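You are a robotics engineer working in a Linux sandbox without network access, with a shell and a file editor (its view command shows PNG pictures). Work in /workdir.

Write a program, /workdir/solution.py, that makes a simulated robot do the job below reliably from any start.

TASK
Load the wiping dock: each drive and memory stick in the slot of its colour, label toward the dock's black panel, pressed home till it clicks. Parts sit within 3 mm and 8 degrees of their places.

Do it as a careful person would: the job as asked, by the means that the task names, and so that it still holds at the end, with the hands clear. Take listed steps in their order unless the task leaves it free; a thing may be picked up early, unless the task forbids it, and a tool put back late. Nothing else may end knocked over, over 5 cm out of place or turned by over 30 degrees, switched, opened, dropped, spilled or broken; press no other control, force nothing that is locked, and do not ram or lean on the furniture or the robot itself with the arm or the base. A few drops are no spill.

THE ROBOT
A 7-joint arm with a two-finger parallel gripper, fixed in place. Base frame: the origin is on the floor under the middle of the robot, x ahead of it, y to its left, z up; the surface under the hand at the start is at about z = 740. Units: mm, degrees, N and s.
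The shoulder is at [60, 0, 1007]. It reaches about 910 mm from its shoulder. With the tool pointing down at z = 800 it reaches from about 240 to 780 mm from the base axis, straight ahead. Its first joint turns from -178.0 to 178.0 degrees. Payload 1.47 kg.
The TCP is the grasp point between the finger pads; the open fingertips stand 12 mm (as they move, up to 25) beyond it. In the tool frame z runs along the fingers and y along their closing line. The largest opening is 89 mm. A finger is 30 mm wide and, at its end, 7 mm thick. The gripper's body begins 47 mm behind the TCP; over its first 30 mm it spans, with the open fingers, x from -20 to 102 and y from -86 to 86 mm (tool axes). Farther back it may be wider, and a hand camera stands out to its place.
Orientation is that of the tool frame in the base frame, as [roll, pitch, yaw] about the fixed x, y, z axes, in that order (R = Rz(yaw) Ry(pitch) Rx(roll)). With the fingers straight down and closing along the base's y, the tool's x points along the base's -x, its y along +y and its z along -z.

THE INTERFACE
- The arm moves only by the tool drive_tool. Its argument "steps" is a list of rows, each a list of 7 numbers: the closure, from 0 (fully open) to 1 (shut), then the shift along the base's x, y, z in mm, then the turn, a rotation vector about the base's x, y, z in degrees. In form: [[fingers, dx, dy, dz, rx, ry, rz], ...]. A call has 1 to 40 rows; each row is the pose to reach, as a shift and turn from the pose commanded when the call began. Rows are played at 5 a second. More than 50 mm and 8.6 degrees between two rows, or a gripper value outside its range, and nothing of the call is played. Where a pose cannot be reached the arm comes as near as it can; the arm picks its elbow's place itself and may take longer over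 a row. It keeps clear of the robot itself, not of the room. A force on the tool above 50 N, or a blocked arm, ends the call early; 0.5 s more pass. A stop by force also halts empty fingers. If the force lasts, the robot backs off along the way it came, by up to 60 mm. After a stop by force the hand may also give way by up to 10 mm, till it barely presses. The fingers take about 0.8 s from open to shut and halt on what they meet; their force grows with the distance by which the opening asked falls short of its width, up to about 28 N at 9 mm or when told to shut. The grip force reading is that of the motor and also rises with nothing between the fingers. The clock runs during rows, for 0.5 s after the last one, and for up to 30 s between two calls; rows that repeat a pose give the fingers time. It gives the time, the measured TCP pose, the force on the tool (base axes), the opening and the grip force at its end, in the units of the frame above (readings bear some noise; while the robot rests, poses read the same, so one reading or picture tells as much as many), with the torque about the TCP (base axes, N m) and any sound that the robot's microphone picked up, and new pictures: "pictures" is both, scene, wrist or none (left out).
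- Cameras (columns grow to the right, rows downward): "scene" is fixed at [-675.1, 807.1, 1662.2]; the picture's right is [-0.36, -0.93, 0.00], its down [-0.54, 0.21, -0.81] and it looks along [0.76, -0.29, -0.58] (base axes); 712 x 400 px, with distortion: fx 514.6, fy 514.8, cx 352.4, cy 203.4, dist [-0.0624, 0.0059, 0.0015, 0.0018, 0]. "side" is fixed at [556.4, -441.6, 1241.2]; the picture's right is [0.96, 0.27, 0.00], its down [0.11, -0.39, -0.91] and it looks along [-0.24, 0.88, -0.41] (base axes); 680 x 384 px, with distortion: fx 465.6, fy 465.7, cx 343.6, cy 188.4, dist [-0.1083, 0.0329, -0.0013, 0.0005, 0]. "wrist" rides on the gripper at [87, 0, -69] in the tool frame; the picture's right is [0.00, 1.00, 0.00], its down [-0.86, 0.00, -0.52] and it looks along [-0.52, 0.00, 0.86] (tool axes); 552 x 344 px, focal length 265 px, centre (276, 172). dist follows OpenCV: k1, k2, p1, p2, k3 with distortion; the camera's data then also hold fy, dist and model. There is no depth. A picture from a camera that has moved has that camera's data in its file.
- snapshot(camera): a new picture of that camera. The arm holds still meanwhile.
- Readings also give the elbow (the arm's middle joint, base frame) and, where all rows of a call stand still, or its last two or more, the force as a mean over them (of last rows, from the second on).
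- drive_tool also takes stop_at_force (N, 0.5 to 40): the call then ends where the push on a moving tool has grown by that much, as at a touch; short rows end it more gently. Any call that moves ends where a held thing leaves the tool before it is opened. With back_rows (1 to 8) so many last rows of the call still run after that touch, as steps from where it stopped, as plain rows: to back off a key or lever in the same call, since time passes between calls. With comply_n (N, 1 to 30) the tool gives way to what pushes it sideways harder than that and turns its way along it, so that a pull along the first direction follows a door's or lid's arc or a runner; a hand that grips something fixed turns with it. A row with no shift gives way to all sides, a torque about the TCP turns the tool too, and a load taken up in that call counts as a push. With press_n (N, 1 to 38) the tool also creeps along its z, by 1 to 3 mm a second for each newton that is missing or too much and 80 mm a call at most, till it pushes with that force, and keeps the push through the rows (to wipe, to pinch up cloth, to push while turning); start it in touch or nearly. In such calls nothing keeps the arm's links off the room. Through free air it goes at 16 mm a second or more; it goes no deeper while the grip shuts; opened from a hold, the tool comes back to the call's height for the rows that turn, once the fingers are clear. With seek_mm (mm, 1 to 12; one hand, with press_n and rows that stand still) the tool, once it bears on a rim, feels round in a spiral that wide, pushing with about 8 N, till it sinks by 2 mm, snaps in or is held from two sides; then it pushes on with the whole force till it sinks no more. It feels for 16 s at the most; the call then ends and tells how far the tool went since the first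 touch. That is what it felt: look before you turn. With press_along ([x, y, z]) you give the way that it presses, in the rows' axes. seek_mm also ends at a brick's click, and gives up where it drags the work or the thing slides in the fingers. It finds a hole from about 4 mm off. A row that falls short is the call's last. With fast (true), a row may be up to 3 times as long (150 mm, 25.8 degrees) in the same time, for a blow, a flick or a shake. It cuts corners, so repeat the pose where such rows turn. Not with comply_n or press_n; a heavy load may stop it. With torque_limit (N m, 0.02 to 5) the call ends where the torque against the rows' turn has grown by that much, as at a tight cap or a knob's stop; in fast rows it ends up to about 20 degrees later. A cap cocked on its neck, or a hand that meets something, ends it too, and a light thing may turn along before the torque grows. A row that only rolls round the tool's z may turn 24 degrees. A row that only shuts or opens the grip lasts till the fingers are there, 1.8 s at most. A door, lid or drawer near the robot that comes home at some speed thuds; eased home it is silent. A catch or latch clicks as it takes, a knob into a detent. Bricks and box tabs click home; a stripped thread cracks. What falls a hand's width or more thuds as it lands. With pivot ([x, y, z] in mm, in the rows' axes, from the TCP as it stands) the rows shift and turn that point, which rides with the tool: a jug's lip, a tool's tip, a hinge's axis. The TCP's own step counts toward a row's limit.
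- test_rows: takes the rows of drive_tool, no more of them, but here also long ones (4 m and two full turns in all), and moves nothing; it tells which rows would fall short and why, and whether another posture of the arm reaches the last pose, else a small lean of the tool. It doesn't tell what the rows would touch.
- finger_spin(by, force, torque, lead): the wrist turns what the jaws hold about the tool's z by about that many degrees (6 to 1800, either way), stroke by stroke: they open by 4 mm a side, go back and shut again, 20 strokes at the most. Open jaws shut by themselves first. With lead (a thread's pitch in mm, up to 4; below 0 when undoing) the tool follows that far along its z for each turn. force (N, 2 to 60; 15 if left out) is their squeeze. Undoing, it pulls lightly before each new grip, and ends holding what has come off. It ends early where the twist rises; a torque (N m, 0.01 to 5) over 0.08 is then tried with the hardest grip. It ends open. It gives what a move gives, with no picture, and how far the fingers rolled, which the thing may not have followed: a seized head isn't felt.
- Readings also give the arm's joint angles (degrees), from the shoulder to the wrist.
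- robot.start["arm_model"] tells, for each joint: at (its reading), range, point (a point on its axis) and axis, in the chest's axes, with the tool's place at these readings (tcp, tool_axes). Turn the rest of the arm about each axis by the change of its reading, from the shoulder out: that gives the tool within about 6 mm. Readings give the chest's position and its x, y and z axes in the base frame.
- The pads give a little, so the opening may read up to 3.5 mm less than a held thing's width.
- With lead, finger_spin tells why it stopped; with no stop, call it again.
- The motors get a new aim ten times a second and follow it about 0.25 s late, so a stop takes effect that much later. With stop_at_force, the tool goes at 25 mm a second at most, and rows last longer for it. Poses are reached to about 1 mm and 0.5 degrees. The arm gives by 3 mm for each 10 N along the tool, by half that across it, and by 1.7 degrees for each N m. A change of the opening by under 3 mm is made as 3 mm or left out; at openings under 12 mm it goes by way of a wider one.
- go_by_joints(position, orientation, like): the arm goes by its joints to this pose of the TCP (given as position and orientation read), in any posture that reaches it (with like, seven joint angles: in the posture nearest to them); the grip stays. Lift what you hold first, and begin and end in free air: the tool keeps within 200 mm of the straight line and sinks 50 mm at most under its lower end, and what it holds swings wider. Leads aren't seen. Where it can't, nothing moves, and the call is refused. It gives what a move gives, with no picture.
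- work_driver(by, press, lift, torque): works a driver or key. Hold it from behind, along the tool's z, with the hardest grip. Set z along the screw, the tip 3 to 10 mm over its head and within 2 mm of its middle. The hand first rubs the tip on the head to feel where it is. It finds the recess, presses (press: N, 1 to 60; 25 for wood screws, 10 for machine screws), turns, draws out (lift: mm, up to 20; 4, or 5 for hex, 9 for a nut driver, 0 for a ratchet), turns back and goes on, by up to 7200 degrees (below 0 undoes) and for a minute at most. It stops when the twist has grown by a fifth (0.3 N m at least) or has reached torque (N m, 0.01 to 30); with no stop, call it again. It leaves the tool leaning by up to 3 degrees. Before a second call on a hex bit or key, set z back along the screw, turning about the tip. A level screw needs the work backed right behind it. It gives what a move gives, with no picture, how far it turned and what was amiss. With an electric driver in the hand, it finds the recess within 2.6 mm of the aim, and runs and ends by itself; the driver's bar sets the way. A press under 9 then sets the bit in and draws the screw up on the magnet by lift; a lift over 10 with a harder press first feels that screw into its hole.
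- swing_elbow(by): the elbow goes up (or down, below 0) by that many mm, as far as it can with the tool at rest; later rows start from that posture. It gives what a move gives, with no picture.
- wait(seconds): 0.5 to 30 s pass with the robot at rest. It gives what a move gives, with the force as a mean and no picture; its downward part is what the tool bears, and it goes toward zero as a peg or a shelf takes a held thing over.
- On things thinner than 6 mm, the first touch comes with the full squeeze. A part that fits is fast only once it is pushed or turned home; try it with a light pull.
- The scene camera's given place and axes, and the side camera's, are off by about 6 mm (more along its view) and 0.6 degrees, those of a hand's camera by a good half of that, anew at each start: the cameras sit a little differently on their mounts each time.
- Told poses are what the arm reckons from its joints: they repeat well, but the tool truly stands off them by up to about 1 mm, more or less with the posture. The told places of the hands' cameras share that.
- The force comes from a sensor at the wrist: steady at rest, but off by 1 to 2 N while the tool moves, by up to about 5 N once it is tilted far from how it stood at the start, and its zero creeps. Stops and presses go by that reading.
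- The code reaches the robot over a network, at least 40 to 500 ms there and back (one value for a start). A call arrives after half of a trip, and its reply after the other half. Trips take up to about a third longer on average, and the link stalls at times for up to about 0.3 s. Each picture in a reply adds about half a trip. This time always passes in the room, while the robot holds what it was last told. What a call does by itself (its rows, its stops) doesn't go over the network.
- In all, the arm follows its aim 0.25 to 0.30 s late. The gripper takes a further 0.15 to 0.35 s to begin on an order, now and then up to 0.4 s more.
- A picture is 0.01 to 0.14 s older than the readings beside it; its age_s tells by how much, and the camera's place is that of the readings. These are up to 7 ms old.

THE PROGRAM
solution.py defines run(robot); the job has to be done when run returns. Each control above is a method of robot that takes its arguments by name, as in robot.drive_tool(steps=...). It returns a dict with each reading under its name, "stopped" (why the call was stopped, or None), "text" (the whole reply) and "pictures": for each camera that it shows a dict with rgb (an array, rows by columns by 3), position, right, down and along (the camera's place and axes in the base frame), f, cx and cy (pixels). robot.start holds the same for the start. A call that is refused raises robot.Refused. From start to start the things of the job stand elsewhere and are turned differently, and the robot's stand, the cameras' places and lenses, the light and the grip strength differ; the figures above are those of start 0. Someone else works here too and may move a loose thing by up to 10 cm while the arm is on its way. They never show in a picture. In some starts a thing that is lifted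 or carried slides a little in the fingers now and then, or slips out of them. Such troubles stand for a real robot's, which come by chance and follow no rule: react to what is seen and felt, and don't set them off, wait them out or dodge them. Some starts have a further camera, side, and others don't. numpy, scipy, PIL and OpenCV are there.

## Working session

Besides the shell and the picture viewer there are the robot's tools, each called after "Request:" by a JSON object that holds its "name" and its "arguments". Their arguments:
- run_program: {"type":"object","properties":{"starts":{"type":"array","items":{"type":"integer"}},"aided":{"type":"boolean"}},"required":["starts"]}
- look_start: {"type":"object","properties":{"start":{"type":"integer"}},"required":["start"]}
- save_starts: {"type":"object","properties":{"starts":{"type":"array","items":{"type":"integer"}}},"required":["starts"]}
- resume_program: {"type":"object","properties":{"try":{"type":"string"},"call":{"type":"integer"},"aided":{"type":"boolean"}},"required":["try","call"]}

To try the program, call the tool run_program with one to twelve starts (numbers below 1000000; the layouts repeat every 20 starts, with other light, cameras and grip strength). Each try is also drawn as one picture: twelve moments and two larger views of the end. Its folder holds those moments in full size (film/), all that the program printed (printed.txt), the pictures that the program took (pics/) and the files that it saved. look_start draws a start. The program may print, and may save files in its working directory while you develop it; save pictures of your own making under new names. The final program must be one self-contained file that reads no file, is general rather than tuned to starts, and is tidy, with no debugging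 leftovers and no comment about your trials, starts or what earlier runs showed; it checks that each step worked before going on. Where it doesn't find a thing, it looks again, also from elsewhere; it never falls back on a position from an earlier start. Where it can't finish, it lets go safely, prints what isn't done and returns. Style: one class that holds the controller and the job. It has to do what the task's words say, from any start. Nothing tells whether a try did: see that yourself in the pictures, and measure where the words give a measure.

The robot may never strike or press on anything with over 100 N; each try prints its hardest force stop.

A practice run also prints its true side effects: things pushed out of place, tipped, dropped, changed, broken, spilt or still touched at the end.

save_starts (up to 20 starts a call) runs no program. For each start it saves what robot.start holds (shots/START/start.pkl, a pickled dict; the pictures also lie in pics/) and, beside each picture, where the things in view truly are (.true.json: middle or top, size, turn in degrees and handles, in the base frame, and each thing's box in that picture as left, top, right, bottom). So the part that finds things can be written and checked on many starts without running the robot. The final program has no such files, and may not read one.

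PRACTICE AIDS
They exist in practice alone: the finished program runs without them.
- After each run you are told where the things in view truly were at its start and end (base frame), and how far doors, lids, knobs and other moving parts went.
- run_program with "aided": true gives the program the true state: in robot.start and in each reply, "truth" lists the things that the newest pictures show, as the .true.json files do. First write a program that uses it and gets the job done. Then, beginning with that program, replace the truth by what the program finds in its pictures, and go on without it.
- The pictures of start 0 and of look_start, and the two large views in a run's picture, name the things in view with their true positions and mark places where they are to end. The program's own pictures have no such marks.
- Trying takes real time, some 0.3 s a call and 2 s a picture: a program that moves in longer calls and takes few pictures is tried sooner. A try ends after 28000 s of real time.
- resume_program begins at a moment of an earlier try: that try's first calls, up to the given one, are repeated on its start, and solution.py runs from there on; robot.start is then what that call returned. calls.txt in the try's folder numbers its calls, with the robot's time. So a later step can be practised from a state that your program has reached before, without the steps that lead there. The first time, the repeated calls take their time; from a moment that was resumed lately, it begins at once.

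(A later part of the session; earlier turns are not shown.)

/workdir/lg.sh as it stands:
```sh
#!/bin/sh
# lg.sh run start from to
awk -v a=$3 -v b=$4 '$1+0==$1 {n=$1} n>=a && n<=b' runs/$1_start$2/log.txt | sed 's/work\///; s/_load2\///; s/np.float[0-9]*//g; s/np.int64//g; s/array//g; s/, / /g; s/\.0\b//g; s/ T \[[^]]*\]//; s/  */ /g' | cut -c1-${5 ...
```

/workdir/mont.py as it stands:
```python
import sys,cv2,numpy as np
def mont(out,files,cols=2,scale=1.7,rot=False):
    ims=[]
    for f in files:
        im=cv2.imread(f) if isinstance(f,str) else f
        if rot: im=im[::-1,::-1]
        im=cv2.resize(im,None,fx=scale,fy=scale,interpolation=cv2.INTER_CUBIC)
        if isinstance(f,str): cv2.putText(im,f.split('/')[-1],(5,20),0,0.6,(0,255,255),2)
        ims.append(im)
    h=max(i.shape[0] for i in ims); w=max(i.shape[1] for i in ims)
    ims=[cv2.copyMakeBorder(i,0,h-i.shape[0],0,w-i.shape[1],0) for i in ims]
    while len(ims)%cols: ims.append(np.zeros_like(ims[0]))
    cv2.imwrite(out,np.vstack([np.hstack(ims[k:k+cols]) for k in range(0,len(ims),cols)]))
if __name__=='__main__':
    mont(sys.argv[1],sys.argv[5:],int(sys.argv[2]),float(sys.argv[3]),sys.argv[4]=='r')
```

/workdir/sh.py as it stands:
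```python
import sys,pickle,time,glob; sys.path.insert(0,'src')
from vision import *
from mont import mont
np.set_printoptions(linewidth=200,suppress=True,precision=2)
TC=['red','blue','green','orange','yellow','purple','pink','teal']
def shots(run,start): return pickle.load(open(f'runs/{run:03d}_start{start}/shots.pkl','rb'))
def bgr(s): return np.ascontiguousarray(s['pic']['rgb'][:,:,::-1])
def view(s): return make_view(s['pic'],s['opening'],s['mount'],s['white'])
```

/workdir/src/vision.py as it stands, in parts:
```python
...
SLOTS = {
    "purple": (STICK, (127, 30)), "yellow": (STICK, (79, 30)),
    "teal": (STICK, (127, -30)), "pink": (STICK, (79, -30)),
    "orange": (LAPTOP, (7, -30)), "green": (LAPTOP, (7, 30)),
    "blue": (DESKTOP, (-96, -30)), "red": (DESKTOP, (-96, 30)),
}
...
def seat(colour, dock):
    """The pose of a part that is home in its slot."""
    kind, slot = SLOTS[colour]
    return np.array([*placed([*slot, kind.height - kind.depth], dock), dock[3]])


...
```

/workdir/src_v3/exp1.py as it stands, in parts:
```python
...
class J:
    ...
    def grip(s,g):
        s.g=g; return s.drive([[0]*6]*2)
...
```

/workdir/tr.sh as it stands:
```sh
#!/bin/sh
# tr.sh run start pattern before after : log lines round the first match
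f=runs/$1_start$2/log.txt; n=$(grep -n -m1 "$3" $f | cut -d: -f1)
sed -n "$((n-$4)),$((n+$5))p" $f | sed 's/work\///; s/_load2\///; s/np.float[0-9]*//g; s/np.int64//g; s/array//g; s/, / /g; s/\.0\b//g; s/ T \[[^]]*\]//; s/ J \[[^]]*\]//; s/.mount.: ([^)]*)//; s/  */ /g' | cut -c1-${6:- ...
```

```bash
cd /workdir && ./lg.sh 013 3 194 222 185; ./lg.sh 013 6 58 76 160
```

```text
194 308.3 insert/feel_foot/move 2 [480.9 384.3 878.8] [179.7 -16.9 149.7] F [0 -0.3 0.1] op 9.2 28 J [34 3 15 -120] 
195 SNAP 35 insert/feel_foot/measure_grip [([482 384 853] -30 1 [825 881])]
 > fit_held ['teal'] {'grip': ([ 0.72 -0.25 -1.34 16.9 ]) 'score': (0.77)} 1.1s
 > fit_dock [] {'pose': ([401.38 499.83 801.55 -30.24]) 'support': (125) 'in_view': (125)} 0.1s
196 311.8 insert/enter/move 7 [494.8 410.9 876.1] [-179.8 -16.7 150.1] F [0.2 0.2 0.4] op 9.2 27.8 J [35 4 14 -118] 
197 312.6 insert/enter/push 1 [496.1 410.4 872.9] [-179.8 -16.7 150.1] F [-0.2 0.4 0.3] op 9.2 27.8 J [35 4 14 -118] 
198 313.4 insert/enter/push 1 [495.2 410.8 869.7] [-179.8 -16.7 150.1] F [-0.1 -0.1 0.3] op 9.2 27.7 J [35 4 14 -118] 
199 314.2 insert/enter/push 1 [495.2 410.6 867.4] [-179.8 -16.7 150.1] F [0.2 0.6 0.4] op 9.2 27.8 J [35 4 14 -118] 
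200 315.1 insert/enter/push 1 [495 410.7 863.6] [-179.7 -16.7 150.1] F [0.1 0 0] op 9.2 27.8 J [35 4 14 -118] 
201 316 insert/enter/push 1 [496.1 410.6 861.5] [-179.8 -16.7 150.1] F [0 0 0.5] op 9.2 27.8 J [35 4 14 -118] 
202 316.8 insert/enter/push 1 [495.9 410.6 858] [-179.8 -16.7 150.1] F [0 0 0.2] op 9.2 27.9 J [35 4 14 -118] 
203 317.6 insert/enter/push 1 [495.1 410.9 854.8] [-179.8 -16.7 150.1] F [0 0.1 0.2] op 9.2 28.1 J [35 4 14 -118] 
204 318.4 insert/enter/push 1 [495.8 410.1 853.5] [-179.9 -16.7 150.1] F [-0.3 0.2 2.9] op 9.2 27.4 J [35 4 14 -119] 
205 319.2 insert/enter/push 1 [495.8 410.3 852.5] [-179.8 -16.8 150.1] F [-1.5 -0.9 4.9] op 9.2 27.8 J [35 4 14 -119] 
206 320.1 insert/enter/push 1 [495.5 410.3 849.8] [-180 -16.6 150.2] F [0.5 0.4 5] op 9.2 27.3 J [35 4 14 -119] 
207 320.9 insert/press_home/push 1 [495.7 410.4 849.1] [-179.8 -16.7 150.1] F [-2.1 -2.7 9.5] op 9.2 28 J [35 4 14 -119] 
208 321.7 insert/press_home/push 1 [495.7 410.3 848.4] [-180 -16.6 150.2] F [-2.3 -2.1 12.7] op 9.2 27.6 J [35 4 14 -119] 
209 322.6 insert/press_home/push 1 [495.5 410.2 847.7] [179.8 -16.6 150.3] F [-2.8 -1.7 15.6] op 8.8 27.8 J [35 4 14 -119] 
210 323.4 insert/press_home/push 1 [495.3 410 843.9] [179.7 -16.6 150.3] F [-0.9 -1.1 13.8] op 8.8 27.7 J [35 4 14 -119] ['heard: snap']
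211 324.2 insert/press_home/push 1 [495.2 409.9 843.9] [179.5 -16.6 150.3] F [-0.5 -0.2 15.2] op 8.8 27.9 J [34 4 14 -119] 
212 325 insert/press_home/ease_off 1 [495.1 409.7 844] [179.4 -16.5 150.4] F [3.7 3.9 4.2] op 8.8 28.1 J [34 5 14 -119] 
213 325.8 insert/press_home/ease_off 1 [495.1 409.8 844] [179.5 -16.5 150.3] F [3.1 2.6 4.5] op 9.2 27.6 J [34 4 14 -119] 
214 326.7 insert/press_home/ease_off 1 [495.2 409.8 844] [179.6 -16.6 150.3] F [2.7 3.2 2] op 9.2 28 J [34 5 14 -119] 
215 327.5 insert/press_home/ease_off 1 [495.3 410 844] [179.8 -16.6 150.2] F [1.8 1.9 2.7] op 9.2 28.2 J [34 4 14 -119] 
216 329.3 insert/let_go/set_opening 3 [494.1 409.3 841.6] [-179.5 -16.9 150] F [0.1 0.3 0.6] op 18 0 J [34 4 14 -119] 
217 332.6 insert/let_go/move 12 [494.1 409.2 901.8] [-179.5 -16.9 150] F [0.1 0.2 -0.1] op 18 0 J [34 5 13 -117] 
218 334.8 insert/let_go/move 8 [492 407.3 1084.3] [-179.8 -16.8 150] F [0.4 0 0.2] op 18 0 J [34 4 13 -110] 
===== pink
219 336.4 pick/set_opening 3 [492 407.3 1084.4] [-179.8 -16.8 150] F [0.1 0.1 0.4] op 28 0.2 J [34 4 13 -110] 
220 341.1 pick/locate/side_views/move 20 [483.2 252.6 1047.7] [-180 -19.7 47.8] F [-0.1 0.1 0.4] op 28 0.1 J [29 0 8 -23] 
221 342.9 pick/locate/side_views/move 6 [482.2 234 1044.5] [-179.9 -19.9 35.7] F [0 0.3 0.1] op 28 0.1 J [26 2 4 -10] 
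222 SNAP 36 pick/locate/side_views 
58 115 insert/enter/push 1 [407.9 333 850.1] [-179.8 -16 -48.4] F [0 0.1 -0.4] op 9.1 27.6 J [42 8 -24 114] 
59 115.9 insert/enter/push 1 [407.8 332.1 847.6] [-179.8 -15.9 -48.3] F [-0.9 0.3 0.8] op 9.1 28.1 J [42 8 -24 114] 
60 116.8 insert/enter/push 1 [407.4 332.6 846.4] [-179.8 -16 -48.4] F [-1.4 -0.5 3.7] op 9.1 28.2 J [42 8 -24 114] 
61 117.8 insert/enter/push 1 [407.4 332.6 843.5] [-179.8 -16 -48.4] F [-1.5 -0.8 4.3] op 9.1 27.7 J [42 8 -24 114] 
62 118.8 insert/press_home/push 1 [407.5 332.6 842.8] [-179.9 -16 -48.4] F [-2.7 -2.3 8.6] op 9.1 28.2 J [42 8 -24 115] 
63 119.7 insert/press_home/push 1 [407.1 332.4 842.2] [-179.6 -16 -48.5] F [-2.5 -2.4 11.9] op 9.1 28.2 J [42 8 -24 115] 
64 120.7 insert/press_home/push 1 [407 332.5 837.9] [-179.3 -15.9 -48.6] F [-0.4 0.2 9.4] op 9.1 28 J [42 8 -24 115] ['heard: snap']
65 121.7 insert/press_home/push 1 [407 332.5 837.9] [-179.3 -15.8 -48.6] F [-1.2 -1.1 13.1] op 9.1 27.5 J [42 8 -24 115] 
66 122.6 insert/press_home/push 1 [407.1 332.5 837.9] [-179.3 -15.8 -48.6] F [-1.7 -1.9 15.2] op 9.1 28.1 J [42 8 -24 115] 
67 123.6 insert/press_home/ease_off 1 [407 332.4 837.9] [-179.2 -15.8 -48.6] F [3.1 3.4 0.8] op 9.1 28.3 J [42 8 -24 115] 
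68 124.5 insert/press_home/ease_off 1 [406.9 332.4 837.9] [-179.2 -15.8 -48.6] F [2.9 3.2 1] op 9.1 28.5 J [42 8 -24 115] 
69 125.5 insert/press_home/ease_off 1 [407.1 332.5 837.9] [-179.4 -15.8 -48.5] F [1.1 1.3 2.6] op 9.1 27.4 J [42 8 -24 115] 
70 126.4 insert/press_home/ease_off 1 [407.1 332.5 837.9] [-179.5 -15.8 -48.5] F [1.1 1.4 2.7] op 9.1 28.2 J [42 8 -24 115] 
71 128.2 insert/let_go/set_opening 3 [406.5 331.4 835.4] [-179.8 -15.8 -48.2] F [-0.1 0.1 -0.4] op 17.8 0 J [42 8 -24 115] 
72 131.6 insert/let_go/move 12 [406.2 331 896.1] [-179.8 -15.8 -48.2] F [0.1 0.1 -0.5] op 17.8 0.1 J [41 9 -21 111] 
73 133.9 insert/let_go/move 8 [405.9 331.2 1085.6] [-179.8 -15.8 -48.2] F [0 0.2 -0.5] op 17.8 0 J [41 11 -16 102] 
===== yellow
74 135.7 pick/set_opening 3 [406 331.2 1085.5] [-179.8 -15.8 -48.2] F [-0.1 0.2 -0.4] op 28 0.1 J [41 11 -16 102] 
75 140.1 pick/locate/side_views/move 18 [399.5 182.3 1045.2] [-179.9 -20 30.2] F [-0.4 0.9 0.1] op 28 0 J [47 -16 -12 8] 
76 SNAP 18 pick/locate/side_views 
```

```bash
cd /workdir && cat > seatz.py <<'EOF'
# seatz.py run start : height of every inserted part over time (prints changes)
from sh import *
S=shots(int(sys.argv[1]),int(sys.argv[2])); last={}
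for i,s in enumerate(S):
    for c in s['loaded']:
        p=seat(c,s['dock']); T=[t for t in s['truth'] or [] if t['name']==SLOTS[c][0].name and np.hypot(*(np.array(t['centre'][:2])-p[:2]))<10]
        if T:
            v=(T[0]['centre'][2],T[0]['tilt'])
            if last.get(c)!=v: print(i,s['n'],s['tag'][-28:],c,T[0]['centre'],'tilt',v[1],T[0]['foot_top_z']); last[c]=v
EOF
python seatz.py 13 3; python seatz.py 13 6 | head -12
```

```text
19 93 load2/pick/locate/side_views purple [526.0, 462.0, 818.0] tilt 2 [790.0, 847.0]
28 162 load2/pick/locate/side_views yellow [486.0, 486.0, 818.0] tilt 0 [790.0, 846.0]
36 222 load2/pick/locate/side_views teal [497.0, 410.0, 818.0] tilt 0 [790.0, 846.0]
44 282 load2/pick/locate/side_views pink [455.0, 434.0, 818.0] tilt 1 [790.0, 846.0]
49 300 rk/_load2/carry/measure_grip teal [491.0, 414.0, 820.0] tilt 18 [790.0, 849.0]
50 304 k/_load2/insert/measure_grip teal [491.0, 414.0, 823.0] tilt 16 [793.0, 852.0]
51 316 nsert/feel_foot/measure_grip teal [492.0, 414.0, 823.0] tilt 15 [793.0, 852.0]
52 339 k/_load2/insert/measure_grip teal [492.0, 413.0, 823.0] tilt 14 [794.0, 853.0]
53 342 k/_load2/insert/measure_grip teal [492.0, 413.0, 823.0] tilt 13 [794.0, 853.0]
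55 359 k/_load2/insert/measure_grip yellow [486.0, 486.0, 818.0] tilt 1 [790.0, 847.0]
57 388 k/_load2/insert/measure_grip yellow [486.0, 486.0, 819.0] tilt 0 [790.0, 847.0]
57 388 k/_load2/insert/measure_grip teal [493.0, 413.0, 823.0] tilt 11 [794.0, 853.0]
59 424 k/_load2/insert/measure_grip teal [493.0, 412.0, 823.0] tilt 10 [794.0, 853.0]
60 431 work/_load2/press_from_above green [415.0, 528.0, 827.0] tilt 62 [773.0, 882.0]
18 76 load2/pick/locate/side_views purple [406.0, 332.0, 818.0] tilt 1 [790.0, 846.0]
36 269 load2/pick/locate/side_views yellow [375.0, 368.0, 818.0] tilt 0 [790.0, 846.0]
44 325 load2/pick/locate/side_views teal [362.0, 292.0, 818.0] tilt 0 [790.0, 846.0]
51 368 load2/pick/locate/side_views pink [329.0, 329.0, 818.0] tilt 2 [790.0, 847.0]
56 386 rk/_load2/carry/measure_grip purple [403.0, 336.0, 819.0] tilt 14 [790.0, 849.0]
57 390 k/_load2/insert/measure_grip purple [404.0, 335.0, 820.0] tilt 9 [791.0, 850.0]
58 403 nsert/feel_foot/measure_grip purple [405.0, 335.0, 820.0] tilt 8 [791.0, 850.0]
59 436 load2/pick/locate/side_views green [327.0, 422.0, 824.0] tilt 0 [774.0, 874.0]
67 501 load2/pick/locate/side_views purple [405.0, 334.0, 820.0] tilt 7 [791.0, 849.0]
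67 501 load2/pick/locate/side_views orange [282.0, 382.0, 824.0] tilt 0 [774.0, 874.0]
75 570 load2/pick/locate/side_views blue [213.0, 458.0, 836.0] tilt 0 [762.0, 909.0]
```

```bash
cd /workdir && grep -n "=====\|TROUBLE\|TRUE" runs/013_start2/log.txt | cut -c1-90 | tr '\n' ';' | sed 's/  */ /g'; echo; grep -n "search_dock\|fit_dock" runs/013_start2/log.txt | head -9 | sed 's/np.float[0-9]*//g; s/np.int64//g; s/array//g; s/  */ /g' | cut -c1-120; ./tr.sh 013 2 "TROUBLE red" 24 3 150;  ./tr.sh 013 2 "fell short" 7 3 190
```

```text
34:===== purple;74:TRUE [-9.53 0. 5.13 8.69] nominal [ 0. 0. -10. 14.];122:===== yellow;148:TRUE [ 0. 0. -5.05 14. ] nominal [ 0. 0. -10. 14.];196:===== teal;219:TRUE [-0.55 0. -3.77 5.62] nominal [ 0. 0. -10. 14.];265:===== pink;288:TRUE [ 7.5 0. 11.63 3.35] nominal [ 0. 0. -10. 14.];336:===== green;362:TRUE [-15.78 0. 2.01 10. ] nominal [ 0. 0. -26.21 14. ];417:===== orange;440:TROUBLE orange it slipped out of the fingers;443:===== orange;522:TROUBLE orange the arm fell short of a pose;566:===== orange;708:===== blue;734:TRUE [-5.16 0. 7.55 17.03] nominal [ 0. 0. -21. 14.];793:===== red;818:TRUE [-5.07 0. -5.2 6. ] nominal [ 0. 0. -21. 10.];849:TROUBLE red the dock is not under it;853:===== red;
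11: > search_dock [] (([350.53, 466.77, 802. , -72. ]), 0.8043598532676697) 1.7s
12: > search_dock [] (([350.14, 467.94, 802. , -72. ]), 0.7411735653877258) 1.5s
13: > search_dock [] (([770.93, 483.99, 802. , 114. ]), 0.2005997896194458) 1.1s
18: > fit_dock [] {'pose': ([349.2 , 466.86, 802. , -71.78]), 'support': (417), 'in_view': (711)} 0.3s
29: > fit_dock [] {'pose': ([348.37, 470.16, 802.43, -71.54]), 'support': (1796), 'in_view': (1977)} 0.6s
41: > fit_dock [] {'pose': ([348.67, 470.28, 802.43, -71.53]), 'support': (330), 'in_view': (359)} 0.1s
42: > fit_dock [] {'pose': ([348.39, 470.61, 802.43, -71.49]), 'support': (132), 'in_view': (132)} 0.1s
49: > fit_dock [] {'pose': ([348.52, 470.36, 802.43, -71.53]), 'support': (125), 'in_view': (125)} 0.1s
50: > fit_dock [] {'pose': ([348.82, 470.1 , 802.43, -71.54]), 'support': (257), 'in_view': (284)} 0.1s
 > fit_dock [] {'pose': ([348.3 469.77 802.43 -71.55]) 'support': (61) 'in_view': (80)} 0.2s
668 1261.5 carry/move 20 [310.5 546.3 1076.2] [180 -6.2 -71.5] F [-0.4 0.5 -5.2] op 25.9 27.6 
669 1263.7 carry/move 6 [336.2 557.4 1075.1] [-179.9 -6.2 -71.5] F [-0.2 0.6 -5.2] op 25.9 28.3 
670 1269.1 insert/move 19 [345.8 575.3 969.7] [179.9 -5.9 -71.5] F [-0.4 0.6 -5.1] op 25.9 28 
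671 SNAP 95 insert/measure_grip [([348 571 901] -72 0 [827 974])]
 > fit_held ['red'] {'grip': ([-5.13 0.44 -5.13 5.97]) 'score': (0.75)} 1.1s
 > fit_dock [] {'pose': ([347.89 470.05 802.43 -71.7 ]) 'support': (29) 'in_view': (73)} 0.1s
672 1272.1 insert/feel_foot/move 2 [345.8 575.3 969.9] [179.9 -5.9 -71.5] F [-0.4 0.5 -5.1] op 25.9 27.8 
673 1273.2 insert/feel_foot/push 1 [345 575.4 966.7] [179.9 -5.9 -71.5] F [-0.3 0.8 -5.1] op 25.9 28.3 
674 1274.3 insert/feel_foot/push 1 [345.7 574.6 964.2] [179.9 -5.9 -71.5] F [-0.4 0.7 -5] op 25.9 28.6 
675 1275.5 insert/feel_foot/push 1 [345.8 575.6 961] [-180 -5.8 -71.5] F [-0.2 0.6 -5.2] op 25.9 28 
676 1276.5 insert/feel_foot/push 1 [345.9 575.4 958] [179.9 -5.9 -71.5] F [-0.5 0.6 -5] op 25.9 27.8 
677 1277.6 insert/feel_foot/push 1 [346 575.4 954.1] [179.9 -5.9 -71.5] F [-0.3 0.6 -4.9] op 25.9 28 
678 1278.7 insert/feel_foot/push 1 [345.3 575.4 952] [-180 -5.9 -71.5] F [-0.3 0.7 -5] op 25.9 28.1 
679 1279.8 insert/feel_foot/push 1 [345.7 575.7 948.7] [-180 -5.8 -71.5] F [-0.4 0.6 -5.1] op 25.9 27.4 
680 1280.9 insert/feel_foot/push 1 [345.7 575.6 945.4] [179.9 -5.9 -71.5] F [-0.3 0.6 -5.1] op 25.9 28 
681 1282 insert/feel_foot/push 1 [345.8 575.4 943.1] [179.9 -5.9 -71.5] F [-0.4 0.5 -5] op 25.9 27.3 
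682 1283 insert/feel_foot/push 1 [345.3 575.1 939.1] [179.7 -5.9 -71.5] F [-1 0.2 -4.9] op 25.9 27.5 
683 1284.1 insert/feel_foot/push 1 [346 574.9 936] [179.6 -5.9 -71.5] F [-1.5 0.1 -5.7] op 25.9 27.7 
684 1285.2 insert/feel_foot/push 1 [345.9 574.9 934.4] [179.7 -5.8 -71.5] F [-1.3 0.3 -5.1] op 25.9 28.2 
685 1286.3 insert/feel_foot/push 1 [345.8 574.7 931.7] [179.8 -5.9 -71.5] F [-0.9 0.4 -5.2] op 25.9 27.3 
686 1287.3 insert/feel_foot/push 1 [345.3 575.8 928.6] [179.8 -5.9 -71.5] F [-0.6 0.5 -5] op 25.9 27.7 
687 1288.5 insert/feel_foot/push 1 [346.1 574.7 925.5] [179.7 -5.8 -71.5] F [-1.4 0.4 -5.4] op 25.9 28.1 
688 1289.5 insert/feel_foot/push 1 [345.9 574.8 923.6] [179.8 -5.8 -71.5] F [-0.8 0.3 -4.9] op 25.9 28.2 
TROUBLE red the dock is not under it
689 1290.8 recover/move 2 [345.9 574.9 948.2] [180 -5.8 -71.5] F [-0.3 0.5 -4.9] op 25.9 27.8 
690 SNAP 96 recover/measure_grip [([347 570 879] -72 0 [805 952])]
 > fit_held ['red'] {'grip': ([-5.12 0.33 -4.94 5.91]) 'score': (0.74)} 1.2s
401 751.7 retrieve/stand_on_dock/grasp/move 2 [526.5 277.3 786.8] [-179.8 -0.1 -172.1] F [0 0.3 -0.4] op 81.6 0.1 
402 753.7 retrieve/stand_on_dock/grasp/take/set_opening 3 [526.6 277.7 789] [-179.9 0.1 -172.3] F [-0.4 0.9 2.8] op 70.1 27.9 
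403 756.6 retrieve/stand_on_dock/grasp/move 9 [526 277.3 831.5] [-179.7 0.1 -172.3] F [0.1 0.4 -1.2] op 70.1 28 
404 762.2 retrieve/stand_on_dock/move 20 [526.9 277.4 949.4] [-179.7 0.1 -172.3] F [0 0.5 -1.3] op 70.1 27.7 
405 764.9 retrieve/stand_on_dock/move 8 [526.8 277.1 991.3] [-179.7 0.1 -172.3] F [0 0.4 -1.3] op 70.1 27.8 
406 769.8 retrieve/stand_on_dock/move 20 [399.8 448.4 989.8] [-179.7 -5.1 91.2] F [0.5 0.4 -1.8] op 70.1 27.7 
407 771.2 retrieve/stand_on_dock/move 16 [379.4 476.1 990.1] [-179.9 -6.2 74.7] F [0.3 0.3 -1.4] op 70.1 27.6 ['out of reach approached as far as the arm can: row 3 (row 3: joint 1 at its en
TROUBLE orange the arm fell short of a pose
408 772.3 recover/move 2 [380.9 475.2 1004.9] [-179.8 -6.6 74.6] F [0.1 0.6 -1.2] op 70.1 28.1 ['out of reach approached as far as the arm can: row 1 (row 1: joint 1 at its end (1 is at ']
409 773.4 recover/put_down/push 1 [380.7 475.4 1002.4] [-179.9 -6.6 74.6] F [0.2 0.6 -1.1] op 70.1 27.5 
410 774.5 recover/put_down/push 1 [380.8 475.7 999.2] [-179.9 -6.6 74.6] F [0.4 0.6 -1.2] op 70.1 28.1 
```

```bash
cd /workdir && ./lg.sh 013 3 300 450 165 | grep -v "push\|ease_off\|fit_dock" | head -50; ./tr.sh 013 6 "===== yellow" 0 215 150 | grep -v "push\|ease_off\|fit_dock\|/move" | sed -n 9,40p
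```

```text
300 SNAP 49 carry/measure_grip [([507 397 889] -30 22 [829 948])]
 > fit_held ['green'] {'grip': ([-18.02 0.11 15.37 24.03]) 'score': (0.67)} 1.7s
301 461.6 carry/move 20 [447.8 458.4 982.6] [-180 -22.6 150.1] F [0 0.1 -0.6] op 9.6 28 J [35 10 16 -110] 
302 465.5 carry/move 14 [418.9 490.1 938.4] [-179.7 -24.7 150] F [-0.1 0.3 -0.3] op 9.6 28.1 J [38 10 19 -109] 
303 466.6 insert/move 2 [422.6 487.3 941.5] [-179.9 -24.2 149.6] F [0.1 0.5 -0.4] op 9.6 27.5 J [38 9 19 -109] 
304 SNAP 50 insert/measure_grip [([418 490 878] -30 15 [821 935])]
 > fit_held ['green'] {'grip': ([-17.96 0.07 18.31 24.3 ]) 'score': (0.69)} 2.7s
305 470.2 insert/feel_foot/move 2 [423.5 487.1 945.3] [-179.9 -24.3 149.6] F [-0.5 0.4 -0.6] op 9.6 27.8 J [38 9 19 -109] 
315 478.7 insert/feel_foot/move 2 [423.9 486.8 945.6] [179.7 -24.4 149.8] F [-0.1 0.2 -0.6] op 9.6 27.8 J [37 10 19 -109] 
316 SNAP 51 insert/feel_foot/measure_grip [([419 490 882] -30 14 [824 939])]
 > fit_held ['green'] {'grip': ([-17.7 0.07 20.55 23.56]) 'score': (0.74)} 1.7s
317 482.8 insert/enter/move 6 [436.8 513.5 941.6] [179.9 -23.8 149.7] F [-0.2 0.1 -0.2] op 9.6 27.7 J [39 10 17 -106] 
339 SNAP 52 insert/measure_grip [([430 517 845] -30 20 [786 904])]
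 > fit_held ['green'] {'grip': ([11.53 0.02 16.08 33.79]) 'score': (0.58)} 1.6s
340 503.5 insert/move 3 [433.1 513.8 935.3] [-179.7 -23.6 149.8] F [0.1 0 -0.6] op 9.6 27.6 J [40 9 18 -107] 
341 505.8 insert/move 8 [397.3 502.5 944] [179.8 -34 149.9] F [0 0 -0.2] op 9.6 27.9 J [35 13 26 -112] 
342 SNAP 53 insert/measure_grip [([387 510 883] -30 10 [827 938])]
 > fit_held ['green'] {'grip': ([-17.23 0.08 22.64 24.19]) 'score': (0.73)} 2.0s
343 510.2 insert/feel_foot/move 6 [422.8 487.5 948.3] [-179.7 -24.1 149.7] F [-0.4 0.2 -0.7] op 9.6 28 J [38 10 18 -108] 
353 518.9 insert/feel_foot/move 2 [423.3 487.4 946.4] [-179.8 -24.1 149.7] F [-0.2 0.1 -0.5] op 9.6 27.8 J [38 10 18 -108] 
354 SNAP 54 insert/feel_foot/measure_grip [([422 488 884] -30 20 [825 943])]
 > fit_held ['green'] {'grip': ([-17.36 0.11 21.13 24.59]) 'score': (0.73)} 1.5s
355 522.9 insert/enter/move 6 [436.7 512.8 944] [-179.7 -24.2 149.5] F [-2.3 -1.8 2.1] op 9.6 28.8 J [39 10 17 -106] 
357 524.9 insert/enter/move 2 [437.2 513.8 965.3] [179.8 -24.6 149.9] F [-0.3 0.5 -0.7] op 9.6 27.7 J [38 11 17 -105] 
358 527.1 insert/move 7 [422.5 487.3 947.8] [-179.8 -24.4 149.7] F [0 0 -0.6] op 9.6 28.2 J [37 11 18 -108] 
359 SNAP 55 insert/measure_grip [([421 488 885] -30 19 [827 944])]
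 > fit_held ['green'] {'grip': ([-17.44 0.12 20.27 24.78]) 'score': (0.73)} 1.8s
360 530.3 insert/feel_foot/move 2 [422.4 487.5 945.9] [179.8 -25.1 149.9] F [-0.1 0.3 -0.4] op 9.6 27.8 J [36 12 19 -109] 
370 538.7 insert/feel_foot/move 2 [422.9 487.6 946.6] [179.8 -25 149.9] F [-0.4 0 -0.2] op 9.6 28 J [38 9 20 -110] 
371 SNAP 56 insert/feel_foot/measure_grip [([420 489 884] -30 19 [825 943])]
 > fit_held ['green'] {'grip': ([-17.39 0.1 20.69 24.64]) 'score': (0.72)} 1.8s
372 542.8 insert/enter/move 7 [438.5 511.9 942] [-179.5 -24.6 149.4] F [-2.2 -2.2 1.3] op 9.6 27.8 J [39 9 18 -107] 
386 554.5 insert/enter/move 2 [439.1 511 945.8] [179.9 -24.6 149.8] F [-0.5 0.2 -0.1] op 9.6 27.9 J [39 10 18 -107] 
387 556.5 insert/move 6 [422.2 487.9 947.6] [179.9 -24.6 149.8] F [-0.2 0.1 -0.5] op 9.6 27.8 J [38 10 19 -109] 
388 SNAP 57 insert/measure_grip [([420 489 885] -30 19 [826 944])]
 > fit_held ['green'] {'grip': ([-17.44 0.1 23.27 25.05]) 'score': (0.73)} 2.2s
389 560 insert/feel_foot/move 2 [423 487.5 949.5] [-179.9 -25.1 149.7] F [-0.3 0.2 -0.6] op 9.6 28 J [37 10 19 -109] 
400 569.2 insert/feel_foot/move 2 [422.8 487.7 945.1] [180 -25.1 149.7] F [-0.4 0.2 0] op 9.6 27.7 J [37 11 19 -109] 
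401 SNAP 58 insert/feel_foot/measure_grip [([420 489 883] -30 19 [824 941])]
 > fit_held ['green'] {'grip': ([-17.34 0.09 20.85 24.71]) 'score': (0.72)} 1.4s
402 573 insert/enter/move 7 [435.6 514.8 941.6] [180 -24.6 149.8] F [-0.3 0.1 -0.7] op 9.6 27.9 J [39 11 17 -106] 
424 SNAP 59 insert/measure_grip [([430 517 844] -30 24 [784 904])]
 > fit_held ['green'] {'grip': ([-16.8 0.2 19.93 25.46]) 'score': (0.6)} 1.9s
425 593.9 insert/let_go/set_opening 3 [430.1 514.3 902.8] [-179.8 -24.6 149.4] F [-0.4 0 0.4] op 19.6 0 J [40 9 19 -108] 
426 597.1 insert/let_go/move 12 [430.4 514.2 962.8] [-179.8 -24.6 149.4] F [-0.2 0.1 0.3] op 19.6 0 J [40 10 18 -105] 
427 599 insert/let_go/move 6 [417.2 497.4 1084.8] [-179.8 -24.6 149.4] F [-0.2 0.5 0.4] op 19.6 0 J [39 12 17 -99] 
428 600.8 press_from_above/set_opening 3 [417.2 497.4 1084.8] [-179.8 -24.6 149.4] F [-0.2 0.4 0.4] op 0 22.8 J [39 12 17 -99] 
429 605.4 press_from_above/move 20 [416.4 502.5 1084.1] [-179.7 -11.9 56.2] F [-0.3 0.4 0.6] op 0 22.6 J [58 -4 2 -3] 
430 610 press_from_above/move 20 [414.5 507.7 1084.3] [179.9 -0.1 -30.1] F [0 0.4 0.5] op 0 22.6 J [62 -14 8 82] 
431 SNAP 60 press_from_above 
86 155.1 pick/take/set_opening 3 [492.4 120.8 817.1] [-179.9 -14 22.7] F [-0.4 0.9 0] op 8.8 27.7 
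88 SNAP 22 lift2/lift/measure_grip [([492 122 813] -157 1 [785 841])]
 > fit_held ['yellow'] {'grip': ([ 1.33 -0.7 3.08 7.62]) 'score': (0.87)} 0.9s
TRUE [ 0. 0. 2.23 14. ] nominal [ 0. 0. -10. 14.]
93 SNAP 23 carry/measure_grip [([426 229 843] -94 0 [815 871])]
 > fit_held ['yellow'] {'grip': ([-0.59 -0.59 2.45 14.52]) 'score': (0.79)} 0.6s
97 SNAP 24 insert/measure_grip [([354 348 855] -48 0 [827 883])]
 > fit_held ['yellow'] {'grip': ([-0.06 -0.65 2.83 14.26]) 'score': (0.79)} 0.6s
109 SNAP 25 insert/feel_foot/measure_grip [([355 348 853] -48 0 [825 881])]
 > fit_held ['yellow'] {'grip': ([-0.2 -0.56 2.62 14.31]) 'score': (0.8)} 0.7s
123 SNAP 26 insert/measure_grip [([354 349 855] -48 0 [827 883])]
 > fit_held ['yellow'] {'grip': ([ 0.11 -0.67 2.97 14.15]) 'score': (0.79)} 0.7s
135 SNAP 27 insert/feel_foot/measure_grip [([354 348 854] -49 0 [826 882])]
 > fit_held ['yellow'] {'grip': ([-0.27 -0.62 2.6 14.45]) 'score': (0.8)} 0.6s
149 SNAP 28 insert/measure_grip [([355 348 855] -48 0 [827 884])]
 > fit_held ['yellow'] {'grip': ([-0.31 -0.7 2.55 14.44]) 'score': (0.79)} 0.7s
161 SNAP 29 insert/feel_foot/measure_grip [([356 348 853] -48 1 [825 882])]
 > fit_held ['yellow'] {'grip': ([-0.4 -0.64 2.48 14.5 ]) 'score': (0.79)} 0.7s
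177 SNAP 30 insert/measure_grip [([355 348 856] -48 0 [827 884])]
 > fit_held ['yellow'] {'grip': ([-0.21 -0.6 2.65 14.39]) 'score': (0.78)} 0.7s
189 SNAP 31 insert/feel_foot/measure_grip [([355 347 854] -48 0 [826 882])]
 > fit_held ['yellow'] {'grip': ([-0.54 -0.7 2.29 14.62]) 'score': (0.79)} 1.0s
203 SNAP 32 insert/measure_grip [([355 349 855] -48 0 [827 883])]
 > fit_held ['yellow'] {'grip': ([-0.37 -0.64 2.39 14.42]) 'score': (0.79)} 0.7s
215 SNAP 33 insert/feel_foot/measure_grip [([356 347 854] -48 0 [826 882])]
 > fit_held ['yellow'] {'grip': ([-0.47 -0.68 2.33 14.62]) 'score': (0.79)} 0.7s
230 SNAP 34 insert/measure_grip [([354 348 855] -48 1 [827 883])]
 > fit_held ['yellow'] {'grip': ([-0.4 -0.66 2.39 14.49]) 'score': (0.79)} 0.7s
242 SNAP 35 insert/feel_foot/measure_grip [([355 348 853] -48 0 [825 881])]
 > fit_held ['yellow'] {'grip': ([-0.44 -0.66 2.34 14.57]) 'score': (0.79)} 0.7s
```

```bash
cd /workdir && python - <<'EOF'
from sh import *
S=shots(13,2); last=None
for i,s in enumerate(S):
    T=[t for t in s['truth'] or [] if t['name']=='wiping dock']
    if T and (T[0]['centre'],T[0]['yaw'])!=last: last=(T[0]['centre'],T[0]['yaw']); print(i,s['n'],s['tag'][-30:],last)
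    elif T and i>88: print(' same',i,s['n'],s['tag'][-30:])
EOF
./lg.sh 013 2 655 669 150; ./lg.sh 013 2 375 407 210 | grep -v "fit_dock\|SNAP\|push"; ./lg.sh 013 6 110 122 150
```

```text
0 6 work/find_dock/survey ([348.0, 471.0, 771.0], -72.0)
 same 89 648 /_load2/pick/locate/side_views
 same 90 650 /_load2/pick/locate/side_views
 same 91 653 work/_load2/pick
 same 92 655 work/_load2/pick
 same 93 660 _load2/lift2/lift/measure_grip
 same 94 667 work/_load2/carry/measure_grip
 same 95 671 ork/_load2/insert/measure_grip
 same 96 690 work/recover/measure_grip
97 694 work/_load2/find_dock/survey ([306.0, 467.0, 771.0], -55.0)
 same 98 696 work/_load2/find_dock/survey
 same 99 698 work/_load2/find_dock/survey
 same 100 700 work/_load2/find_dock
 same 101 702 work/_load2/find_dock
 same 102 706 work/_load2/carry/measure_grip
 same 103 710 ork/_load2/insert/measure_grip
 same 104 722 /insert/feel_foot/measure_grip
655 SNAP 92 pick 
656 1219.8 pick/move 2 [121.1 703.9 932.3] [-180 -6.3 42.8] F [0.1 0.3 -0.2] op 45.6 0.1 J [80 14 -16 49] 
657 1222.8 pick/move 10 [133.9 714.1 892.9] [-179.7 -5.9 43.3] F [0 0.5 -0.1] op 45.6 0.1 J [79 14 -16 47] 
658 1225 pick/take/set_opening 3 [133.7 714.2 893] [-179.6 -5.9 43.3] F [-0.2 0.9 0.1] op 25.9 27.5 J [79 14 -16 47] 
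659 1227.4 lift2/lift/move 7 [133 714.1 926.7] [179.8 -5.9 42.9] F [0 0.5 -4.9] op 25.9 27.9 J [81 14 -16 46] 
660 SNAP 93 lift2/lift/measure_grip [([137 717 857] 43 0 [784 931])]
 > fit_held ['red'] {'grip': ([-5.11 0.44 -5.11 5.93]) 'score': (0.78)} 1.2s
661 1230.5 lift2/lift/move 2 [133 714.1 926.6] [179.8 -5.9 42.9] F [0.1 0.5 -5] op 25.9 27.8 J [81 14 -16 46] 
662 1232.7 lift2/move 6 [132.9 712.5 950.6] [179.8 -5.9 43] F [0.1 0.5 -4.9] op 25.9 28.1 J [83 10 -13 44] 
TRUE [-5.07 0. -5.2 6. ] nominal [ 0. 0. -21. 10.]
663 1238.8 carry/move 20 [80.8 665.8 1043] [179.8 -5.9 43] F [0.2 0.5 -4.7] op 25.9 27.9 J [85 11 -12 50] 
664 1244.3 carry/move 20 [143.4 638.4 1061] [179.6 -6.1 9.6] F [0 0.9 -4.8] op 25.9 28 J [82 6 -10 76] 
665 1249.2 carry/move 20 [171.4 603.1 1061.9] [179.8 -7 -50] F [-0.1 0.8 -5.1] op 25.9 27.5 J [83 -3 -3 130] 
666 1253 carry/move 14 [217 581.9 1061.8] [179.9 -7.8 -71.6] F [-0.4 0.6 -5.2] op 25.9 28.1 J [80 -7 0 146] 
667 SNAP 94 carry/measure_grip [([220 576 992] -72 2 [917 1068])]
 > fit_held ['red'] {'grip': ([-5.09 0.41 -5.13 5.97]) 'score': (0.77)} 1.8s
 > fit_dock [] {'pose': ([348.3 469.77 802.43 -71.55]) 'support': (61) 'in_view': (80)} 0.2s
668 1261.5 carry/move 20 [310.5 546.3 1076.2] [180 -6.2 -71.5] F [-0.4 0.5 -5.2] op 25.9 27.6 J [71 -8 0 136] 
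669 1263.7 carry/move 6 [336.2 557.4 1075.1] [-179.9 -6.2 -71.5] F [-0.2 0.6 -5.2] op 25.9 28.3 J [67 -8 2 134] 
376 676.6 retrieve/look_for_fallen/move 2 [505.5 151.5 1085.4] [-179.7 -31 31.7] F [0.5 0.7 0.7] op 88.8 0 J [73 -47 -31 9] 
 > find_fallen ['orange'] {'axes': ([[-0.13 -0. -0.99],
 [ 0.99 -0. -0.13],
 [-0. -1. 0. ]]) 'middle': ([490.52 271.94 775.98]) 'share': (0.99) 'quality': (1.19)} 4.4s
377 682.2 retrieve/look_for_fallen/move 5 [482.2 267 1085.8] [180 -19.9 32.5] F [0.7 0.7 0.4] op 88.8 0 J [85 -46 -17 12] 
378 687.9 retrieve/look_for_fallen/move 20 [482.1 266.3 972] [180 -19.9 32.4] F [0.6 0.7 0.4] op 88.8 0.1 J [86 -52 -15 11] 
380 693.9 retrieve/look_for_fallen/move 20 [389.6 337.8 972] [-180 -31 32] F [0.8 0.9 0.5] op 88.8 0 J [79 -32 -39 45] 
381 694.9 retrieve/look_for_fallen/move 1 [389.7 338 972.2] [-180 -31 32] F [1 1 0.5] op 88.8 0 J [79 -32 -39 45] 
383 701.1 retrieve/look_for_fallen/move 20 [369.2 220.9 972.7] [179.9 -38.1 32.5] F [1 1 0.7] op 88.8 0.1 J [63 -32 -55 42] 
384 703.4 retrieve/look_for_fallen/move 6 [363.6 193 972.2] [-179.8 -40.1 32.4] F [1 1 0.5] op 88.8 0 J [58 -34 -56 38] 
386 709.5 retrieve/look_for_fallen/move 20 [478.7 159.2 972.8] [179.8 -33 32.5] F [1 0.7 0.6] op 88.8 0 J [73 -56 -48 20] 
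387 711.8 retrieve/look_for_fallen/move 6 [506.9 151.2 973.1] [-180 -31.3 32.4] F [1 0.9 0.3] op 88.8 0 J [79 -62 -43 15] 
389 714.1 retrieve/look_for_fallen/move 5 [506.8 152.1 1085.4] [-180 -31.3 32.4] F [0.8 1 0.3] op 88.8 0 J [79 -50 -37 12] 
 > find_fallen ['orange'] {'axes': ([[-0.14 0.15 -0.98],
 [ 0.99 0.01 -0.14],
 [-0.01 -0.99 -0.15]]) 'middle': ([491.01 271.98 774.56]) 'share': (0.82) 'quality': (0.99)} 1.9s
391 725.1 retrieve/stand_on_dock/grasp/move 20 [519.7 230.3 1085] [179.6 -17.6 130.4] F [1 0.4 -0.5] op 88.8 0.1 J [141 -83 -33 -78] 
392 729 retrieve/stand_on_dock/grasp/move 15 [526.9 276.2 1085] [179.9 -9.8 -172.3] F [0.1 0.2 -0.5] op 88.8 0 J [167 -88 -48 -130] 
393 730.7 retrieve/stand_on_dock/grasp/set_opening 3 [526.8 276.2 1085] [179.9 -9.8 -172.3] F [0 0.2 -0.6] op 81.6 0 J [167 -88 -48 -130] 
394 732.4 retrieve/stand_on_dock/grasp/move 4 [525.5 277.5 1085.2] [-179.8 -0.1 -172] F [0.2 0.4 -0.3] op 81.6 0 J [156 -82 -52 -127] 
395 738 retrieve/stand_on_dock/grasp/move 20 [526.6 277.2 967.5] [-179.8 -0.1 -172] F [-0.4 0.4 -0.4] op 81.6 0.1 J [150 -86 -58 -122] 
396 743.6 retrieve/stand_on_dock/grasp/move 20 [526.3 277.6 849.7] [-179.8 -0.1 -172] F [0 0.4 -0.2] op 81.6 0.1 J [150 -95 -67 -118] 
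397 747 retrieve/stand_on_dock/grasp/move 11 [526.9 276.7 791] [-179.8 -0.1 -172.1] F [0.1 0.5 -0.3] op 81.6 0 J [151 -100 -72 -116] 
401 751.7 retrieve/stand_on_dock/grasp/move 2 [526.5 277.3 786.8] [-179.8 -0.1 -172.1] F [0 0.3 -0.4] op 81.6 0.1 J [151 -101 -72 -116] 
402 753.7 retrieve/stand_on_dock/grasp/take/set_opening 3 [526.6 277.7 789] [-179.9 0.1 -172.3] F [-0.4 0.9 2.8] op 70.1 27.9 J [151 -101 -72 -116] 
403 756.6 retrieve/stand_on_dock/grasp/move 9 [526 277.3 831.5] [-179.7 0.1 -172.3] F [0.1 0.4 -1.2] op 70.1 28 J [150 -96 -69 -117] 
404 762.2 retrieve/stand_on_dock/move 20 [526.9 277.4 949.4] [-179.7 0.1 -172.3] F [0 0.5 -1.3] op 70.1 27.7 J [150 -87 -59 -121] 
405 764.9 retrieve/stand_on_dock/move 8 [526.8 277.1 991.3] [-179.7 0.1 -172.3] F [0 0.4 -1.3] op 70.1 27.8 J [150 -84 -56 -122] 
406 769.8 retrieve/stand_on_dock/move 20 [399.8 448.4 989.8] [-179.7 -5.1 91.2] F [0.5 0.4 -1.8] op 70.1 27.7 J [172 -99 -39 -14] 
407 771.2 retrieve/stand_on_dock/move 16 [379.4 476.1 990.1] [-179.9 -6.2 74.7] F [0.3 0.3 -1.4] op 70.1 27.6 J [176 -94 -47 10] ['out of reach approached as far as the arm can: row 3 (row 3: joint 1 at its end
TROUBLE orange the arm fell short of a pose
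110 198.4 insert/enter/move 7 [377.4 367.8 880.8] [179.8 -14.4 131.9] F [0 0 0.2] op 8.8 28.1 J [73 -31 25 -105] 
111 199.3 insert/enter/push 1 [377.4 367.9 877.8] [179.8 -14.5 131.9] F [0 0 0.2] op 8.8 27.6 J [73 -30 26 -105] 
112 200.3 insert/enter/push 1 [377.5 368 875.6] [179.8 -14.5 131.9] F [-0.2 0 0.2] op 8.8 27.5 J [73 -30 26 -106] 
113 201.3 insert/enter/push 1 [377.6 368.1 872.2] [179.8 -14.5 131.9] F [-0.1 -0.1 0.3] op 8.8 27.6 J [73 -30 26 -106] 
114 202.2 insert/enter/push 1 [377.6 368.4 869.3] [179.8 -14.4 131.9] F [-0.2 -0.2 0.1] op 8.8 27.8 J [73 -30 27 -106] 
115 203.2 insert/enter/push 1 [377.6 368.3 865.9] [179.8 -14.4 131.9] F [-0.2 0.1 0.3] op 8.8 27.8 J [73 -30 27 -106] 
116 204.1 insert/enter/push 1 [377.9 367.2 863] [179.8 -14.5 131.9] F [-0.1 -0.1 0.1] op 8.8 28.1 J [72 -30 27 -107] 
117 205.1 insert/enter/push 1 [377.8 367.7 860.6] [179.8 -14.4 131.9] F [-0.1 -0.2 0.2] op 8.8 28.2 J [72 -30 28 -107] 
118 206.1 insert/enter/push 1 [377.8 367.5 859.8] [179.9 -14.4 131.9] F [-1.7 -1.6 5.4] op 8.8 27.7 J [72 -30 28 -107] 
119 207.1 insert/enter/push 1 [377.9 367.7 859.8] [-180 -14.4 131.8] F [-2.5 -3.3 11.7] op 8.8 27.9 J [72 -29 28 -107] 
120 208 insert/enter/ease_off 1 [377.1 367.2 859.7] [-180 -14.5 131.8] F [-0.8 -0.1 2.5] op 8.8 28.4 J [72 -29 28 -107] 
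121 209.1 insert/enter/move 2 [377 366.6 884.5] [-180 -14.5 131.8] F [-0.1 0 0.2] op 8.8 28.1 J [72 -30 25 -104] 
122 211.2 insert/move 6 [355.4 348.7 886.1] [-180 -14.5 131.8] F [-0.2 -0.1 0.4] op 8.8 28.2 J [73 -29 22 -102] 
```

```bash
cd /workdir && ./lg.sh 013 2 691 693 150; cat > aim.py <<'EOF'
# aim error of first entries: aim minus where the hand stood unloaded at home, in the hand's level frame
import re,glob,sys,numpy as np
np.set_printoptions(precision=2,suppress=True,linewidth=200)
num=lambda s:np.array([float(x) for x in re.findall(r'-?\d+\.?\d*',s)])
R=[]
for d in sum((sorted(glob.glob(f'runs/{r}_*')) for r in sys.argv[1:]),[]):
    for blk in open(d+'/log.txt').read().split('=====')[1:]:
        L=blk.split('\n'); c=L[0].strip(); grip=aim=fin=None; n=0; sup=None
        for i,l in enumerate(L):
            if 'fit_held' in l and n==0: grip=num(l.split('array(')[1].split(')')[0])
            if 'fit_dock' in l and n==0: sup=num(l.split("'support'")[1].replace('int64',''))[:2]
            if 'insert/enter/move' in l and 'enter/push' in L[i+1]:
                n+=1
                if n==1:
                    P=[(num(re.findall(r'\[[^]]*\]',x)[0]),num(re.findall(r'\[[^]]*\]',x)[1])) for x in L[i+2:i+6] if 'enter/push' in x]
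                    if P: aim=np.mean([p[0] for p in P],0); hd=P[0][1][2]
            if 'snap' in l and 'insert' in l:
                x=[x for x in L[i:i+9] if 'ease_off' in x]
                if x: fin=num(re.findall(r'\[[^]]*\]',x[-1])[0])
        if aim is not None and fin is not None:
            a=np.radians(hd); e=(aim-fin)[:2]; R.append((d[5:],c,n,e@[np.cos(a),np.sin(a)],e@[-np.sin(a),np.cos(a)],grip[0],grip[1],*sup,hd))
for k,cs in (('stick',('purple','yellow','teal','pink')),('laptop',('green','orange')),('desk',('red','blue'))):
    A=np.array([r[2:] for r in R if r[1] in cs]); print(k,len(A),'attempts',np.bincount(A[:,0].astype(int)),'ex,ey,gx,gy mean',A[:,1:5].mean(0),'sd',A[:,1:5].std(0),'slope ey/gy %.2f'%np.polyfit(A[:,4],A[:,2],1)[0],'ex/gx %.2f'%np.polyfit(A[:,3],A[:,1],1)[0],'share',np.percentile(A[:,5]/A[:,6],[0,5,50]),'inview',np.percentile(A[:,6],[0,5,50]))
for r in R:
    if r[2]>1: print(r[:3],np.array(r[3:]))
EOF
python aim.py 008 009 012 013
```

```text
691 1294 find_dock/set_opening 3 [345.8 575 948.4] [180 -5.9 -71.5] F [-0.3 0.5 -5.2] op 25.9 28 J [69 -8 1 135] 
692 1298.8 find_dock/survey/move 20 [178.5 542.9 1056.9] [180 -20 22.8] F [0.1 0.8 -2.9] op 25.9 27.9 J [78 7 -20 68] 
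693 1303 find_dock/survey/move 17 [59.9 520.1 1133] [179.9 -30.8 90.1] F [1.3 0.6 -4.9] op 25.9 27.5 J [85 4 2 -1] 
stick 99 attempts [ 0 89  7  0  2  0  1] ex,ey,gx,gy mean [-0.22  0.01 -0.12 -0.02] sd [1.03 0.66 2.03 0.27] slope ey/gy 0.48 ex/gx -0.03 share [0.93 0.98 1.  ] inview [ 25.   30.9 107. ]
laptop 47 attempts [ 0 43  3  1] ex,ey,gx,gy mean [-0.77 -0.01 -0.6   0.09] sd [0.84 0.62 3.37 0.29] slope ey/gy 0.72 ex/gx -0.01 share [0.89 0.92 0.98] inview [104. 107. 157.]
desk 42 attempts [ 0 40  2] ex,ey,gx,gy mean [-0.26  0.05 -0.13  0.09] sd [0.77 0.67 3.57 0.33] slope ey/gy 0.69 ex/gx 0.05 share [0.61 0.65 0.87] inview [ 40.    54.05 101.  ]
('008_start4', 'teal', 2) [ -1.62   0.23  -1.53  -0.15 123.   123.   -44.4 ]
('008_start7', 'teal', 4) [ -0.7   -0.36   0.49  -0.15 114.   114.   143.5 ]
('008_start7', 'green', 2) [ -2.15  -0.45  -0.97  -0.26 160.   172.   143.8 ]
('009_start10', 'teal', 2) [  0.17  -1.18   0.74   0.49 109.   109.   132.7 ]
('009_start10', 'orange', 2) [ -0.97   1.28  -0.37   0.72 116.   119.   -47.9 ]
('009_start11', 'red', 2) [  0.44  -0.94  -0.81  -0.48  62.   102.   -40.7 ]
('009_start19', 'blue', 2) [  0.73   1.01   0.01   0.62  69.    69.   -34.1 ]
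('009_start2', 'green', 2) [  1.58  -1.01  -2.46  -0.01 163.   170.   108.8 ]
('012_start0', 'teal', 2) [ -1.09   1.03  -2.23  -0.18 136.   136.   -48.7 ]
('012_start0', 'purple', 2) [ -0.13   0.42  -0.35  -0.23 124.   125.   -48.4 ]
('012_start13', 'purple', 2) [ -1.65   0.54  -2.19   0.08  33.    33.   -59.4 ]
('012_start13', 'pink', 2) [ -0.5    1.17   0.29   0.16  83.    83.   -59.5 ]
('012_start13', 'orange', 3) [ -2.08   0.8   -0.01   0.16 112.   115.   -59.2 ]
('013_start3', 'yellow', 2) [ -7.53  -1.     2.19   0.05 162.   164.   149.6 ]
('013_start6', 'yellow', 6) [ -0.53  -1.64  -0.2   -0.56 132.   134.   131.9 ]
('013_start7', 'teal', 4) [ -1.69  -0.91  -0.07   0.06 117.   118.   143.3 ]
```

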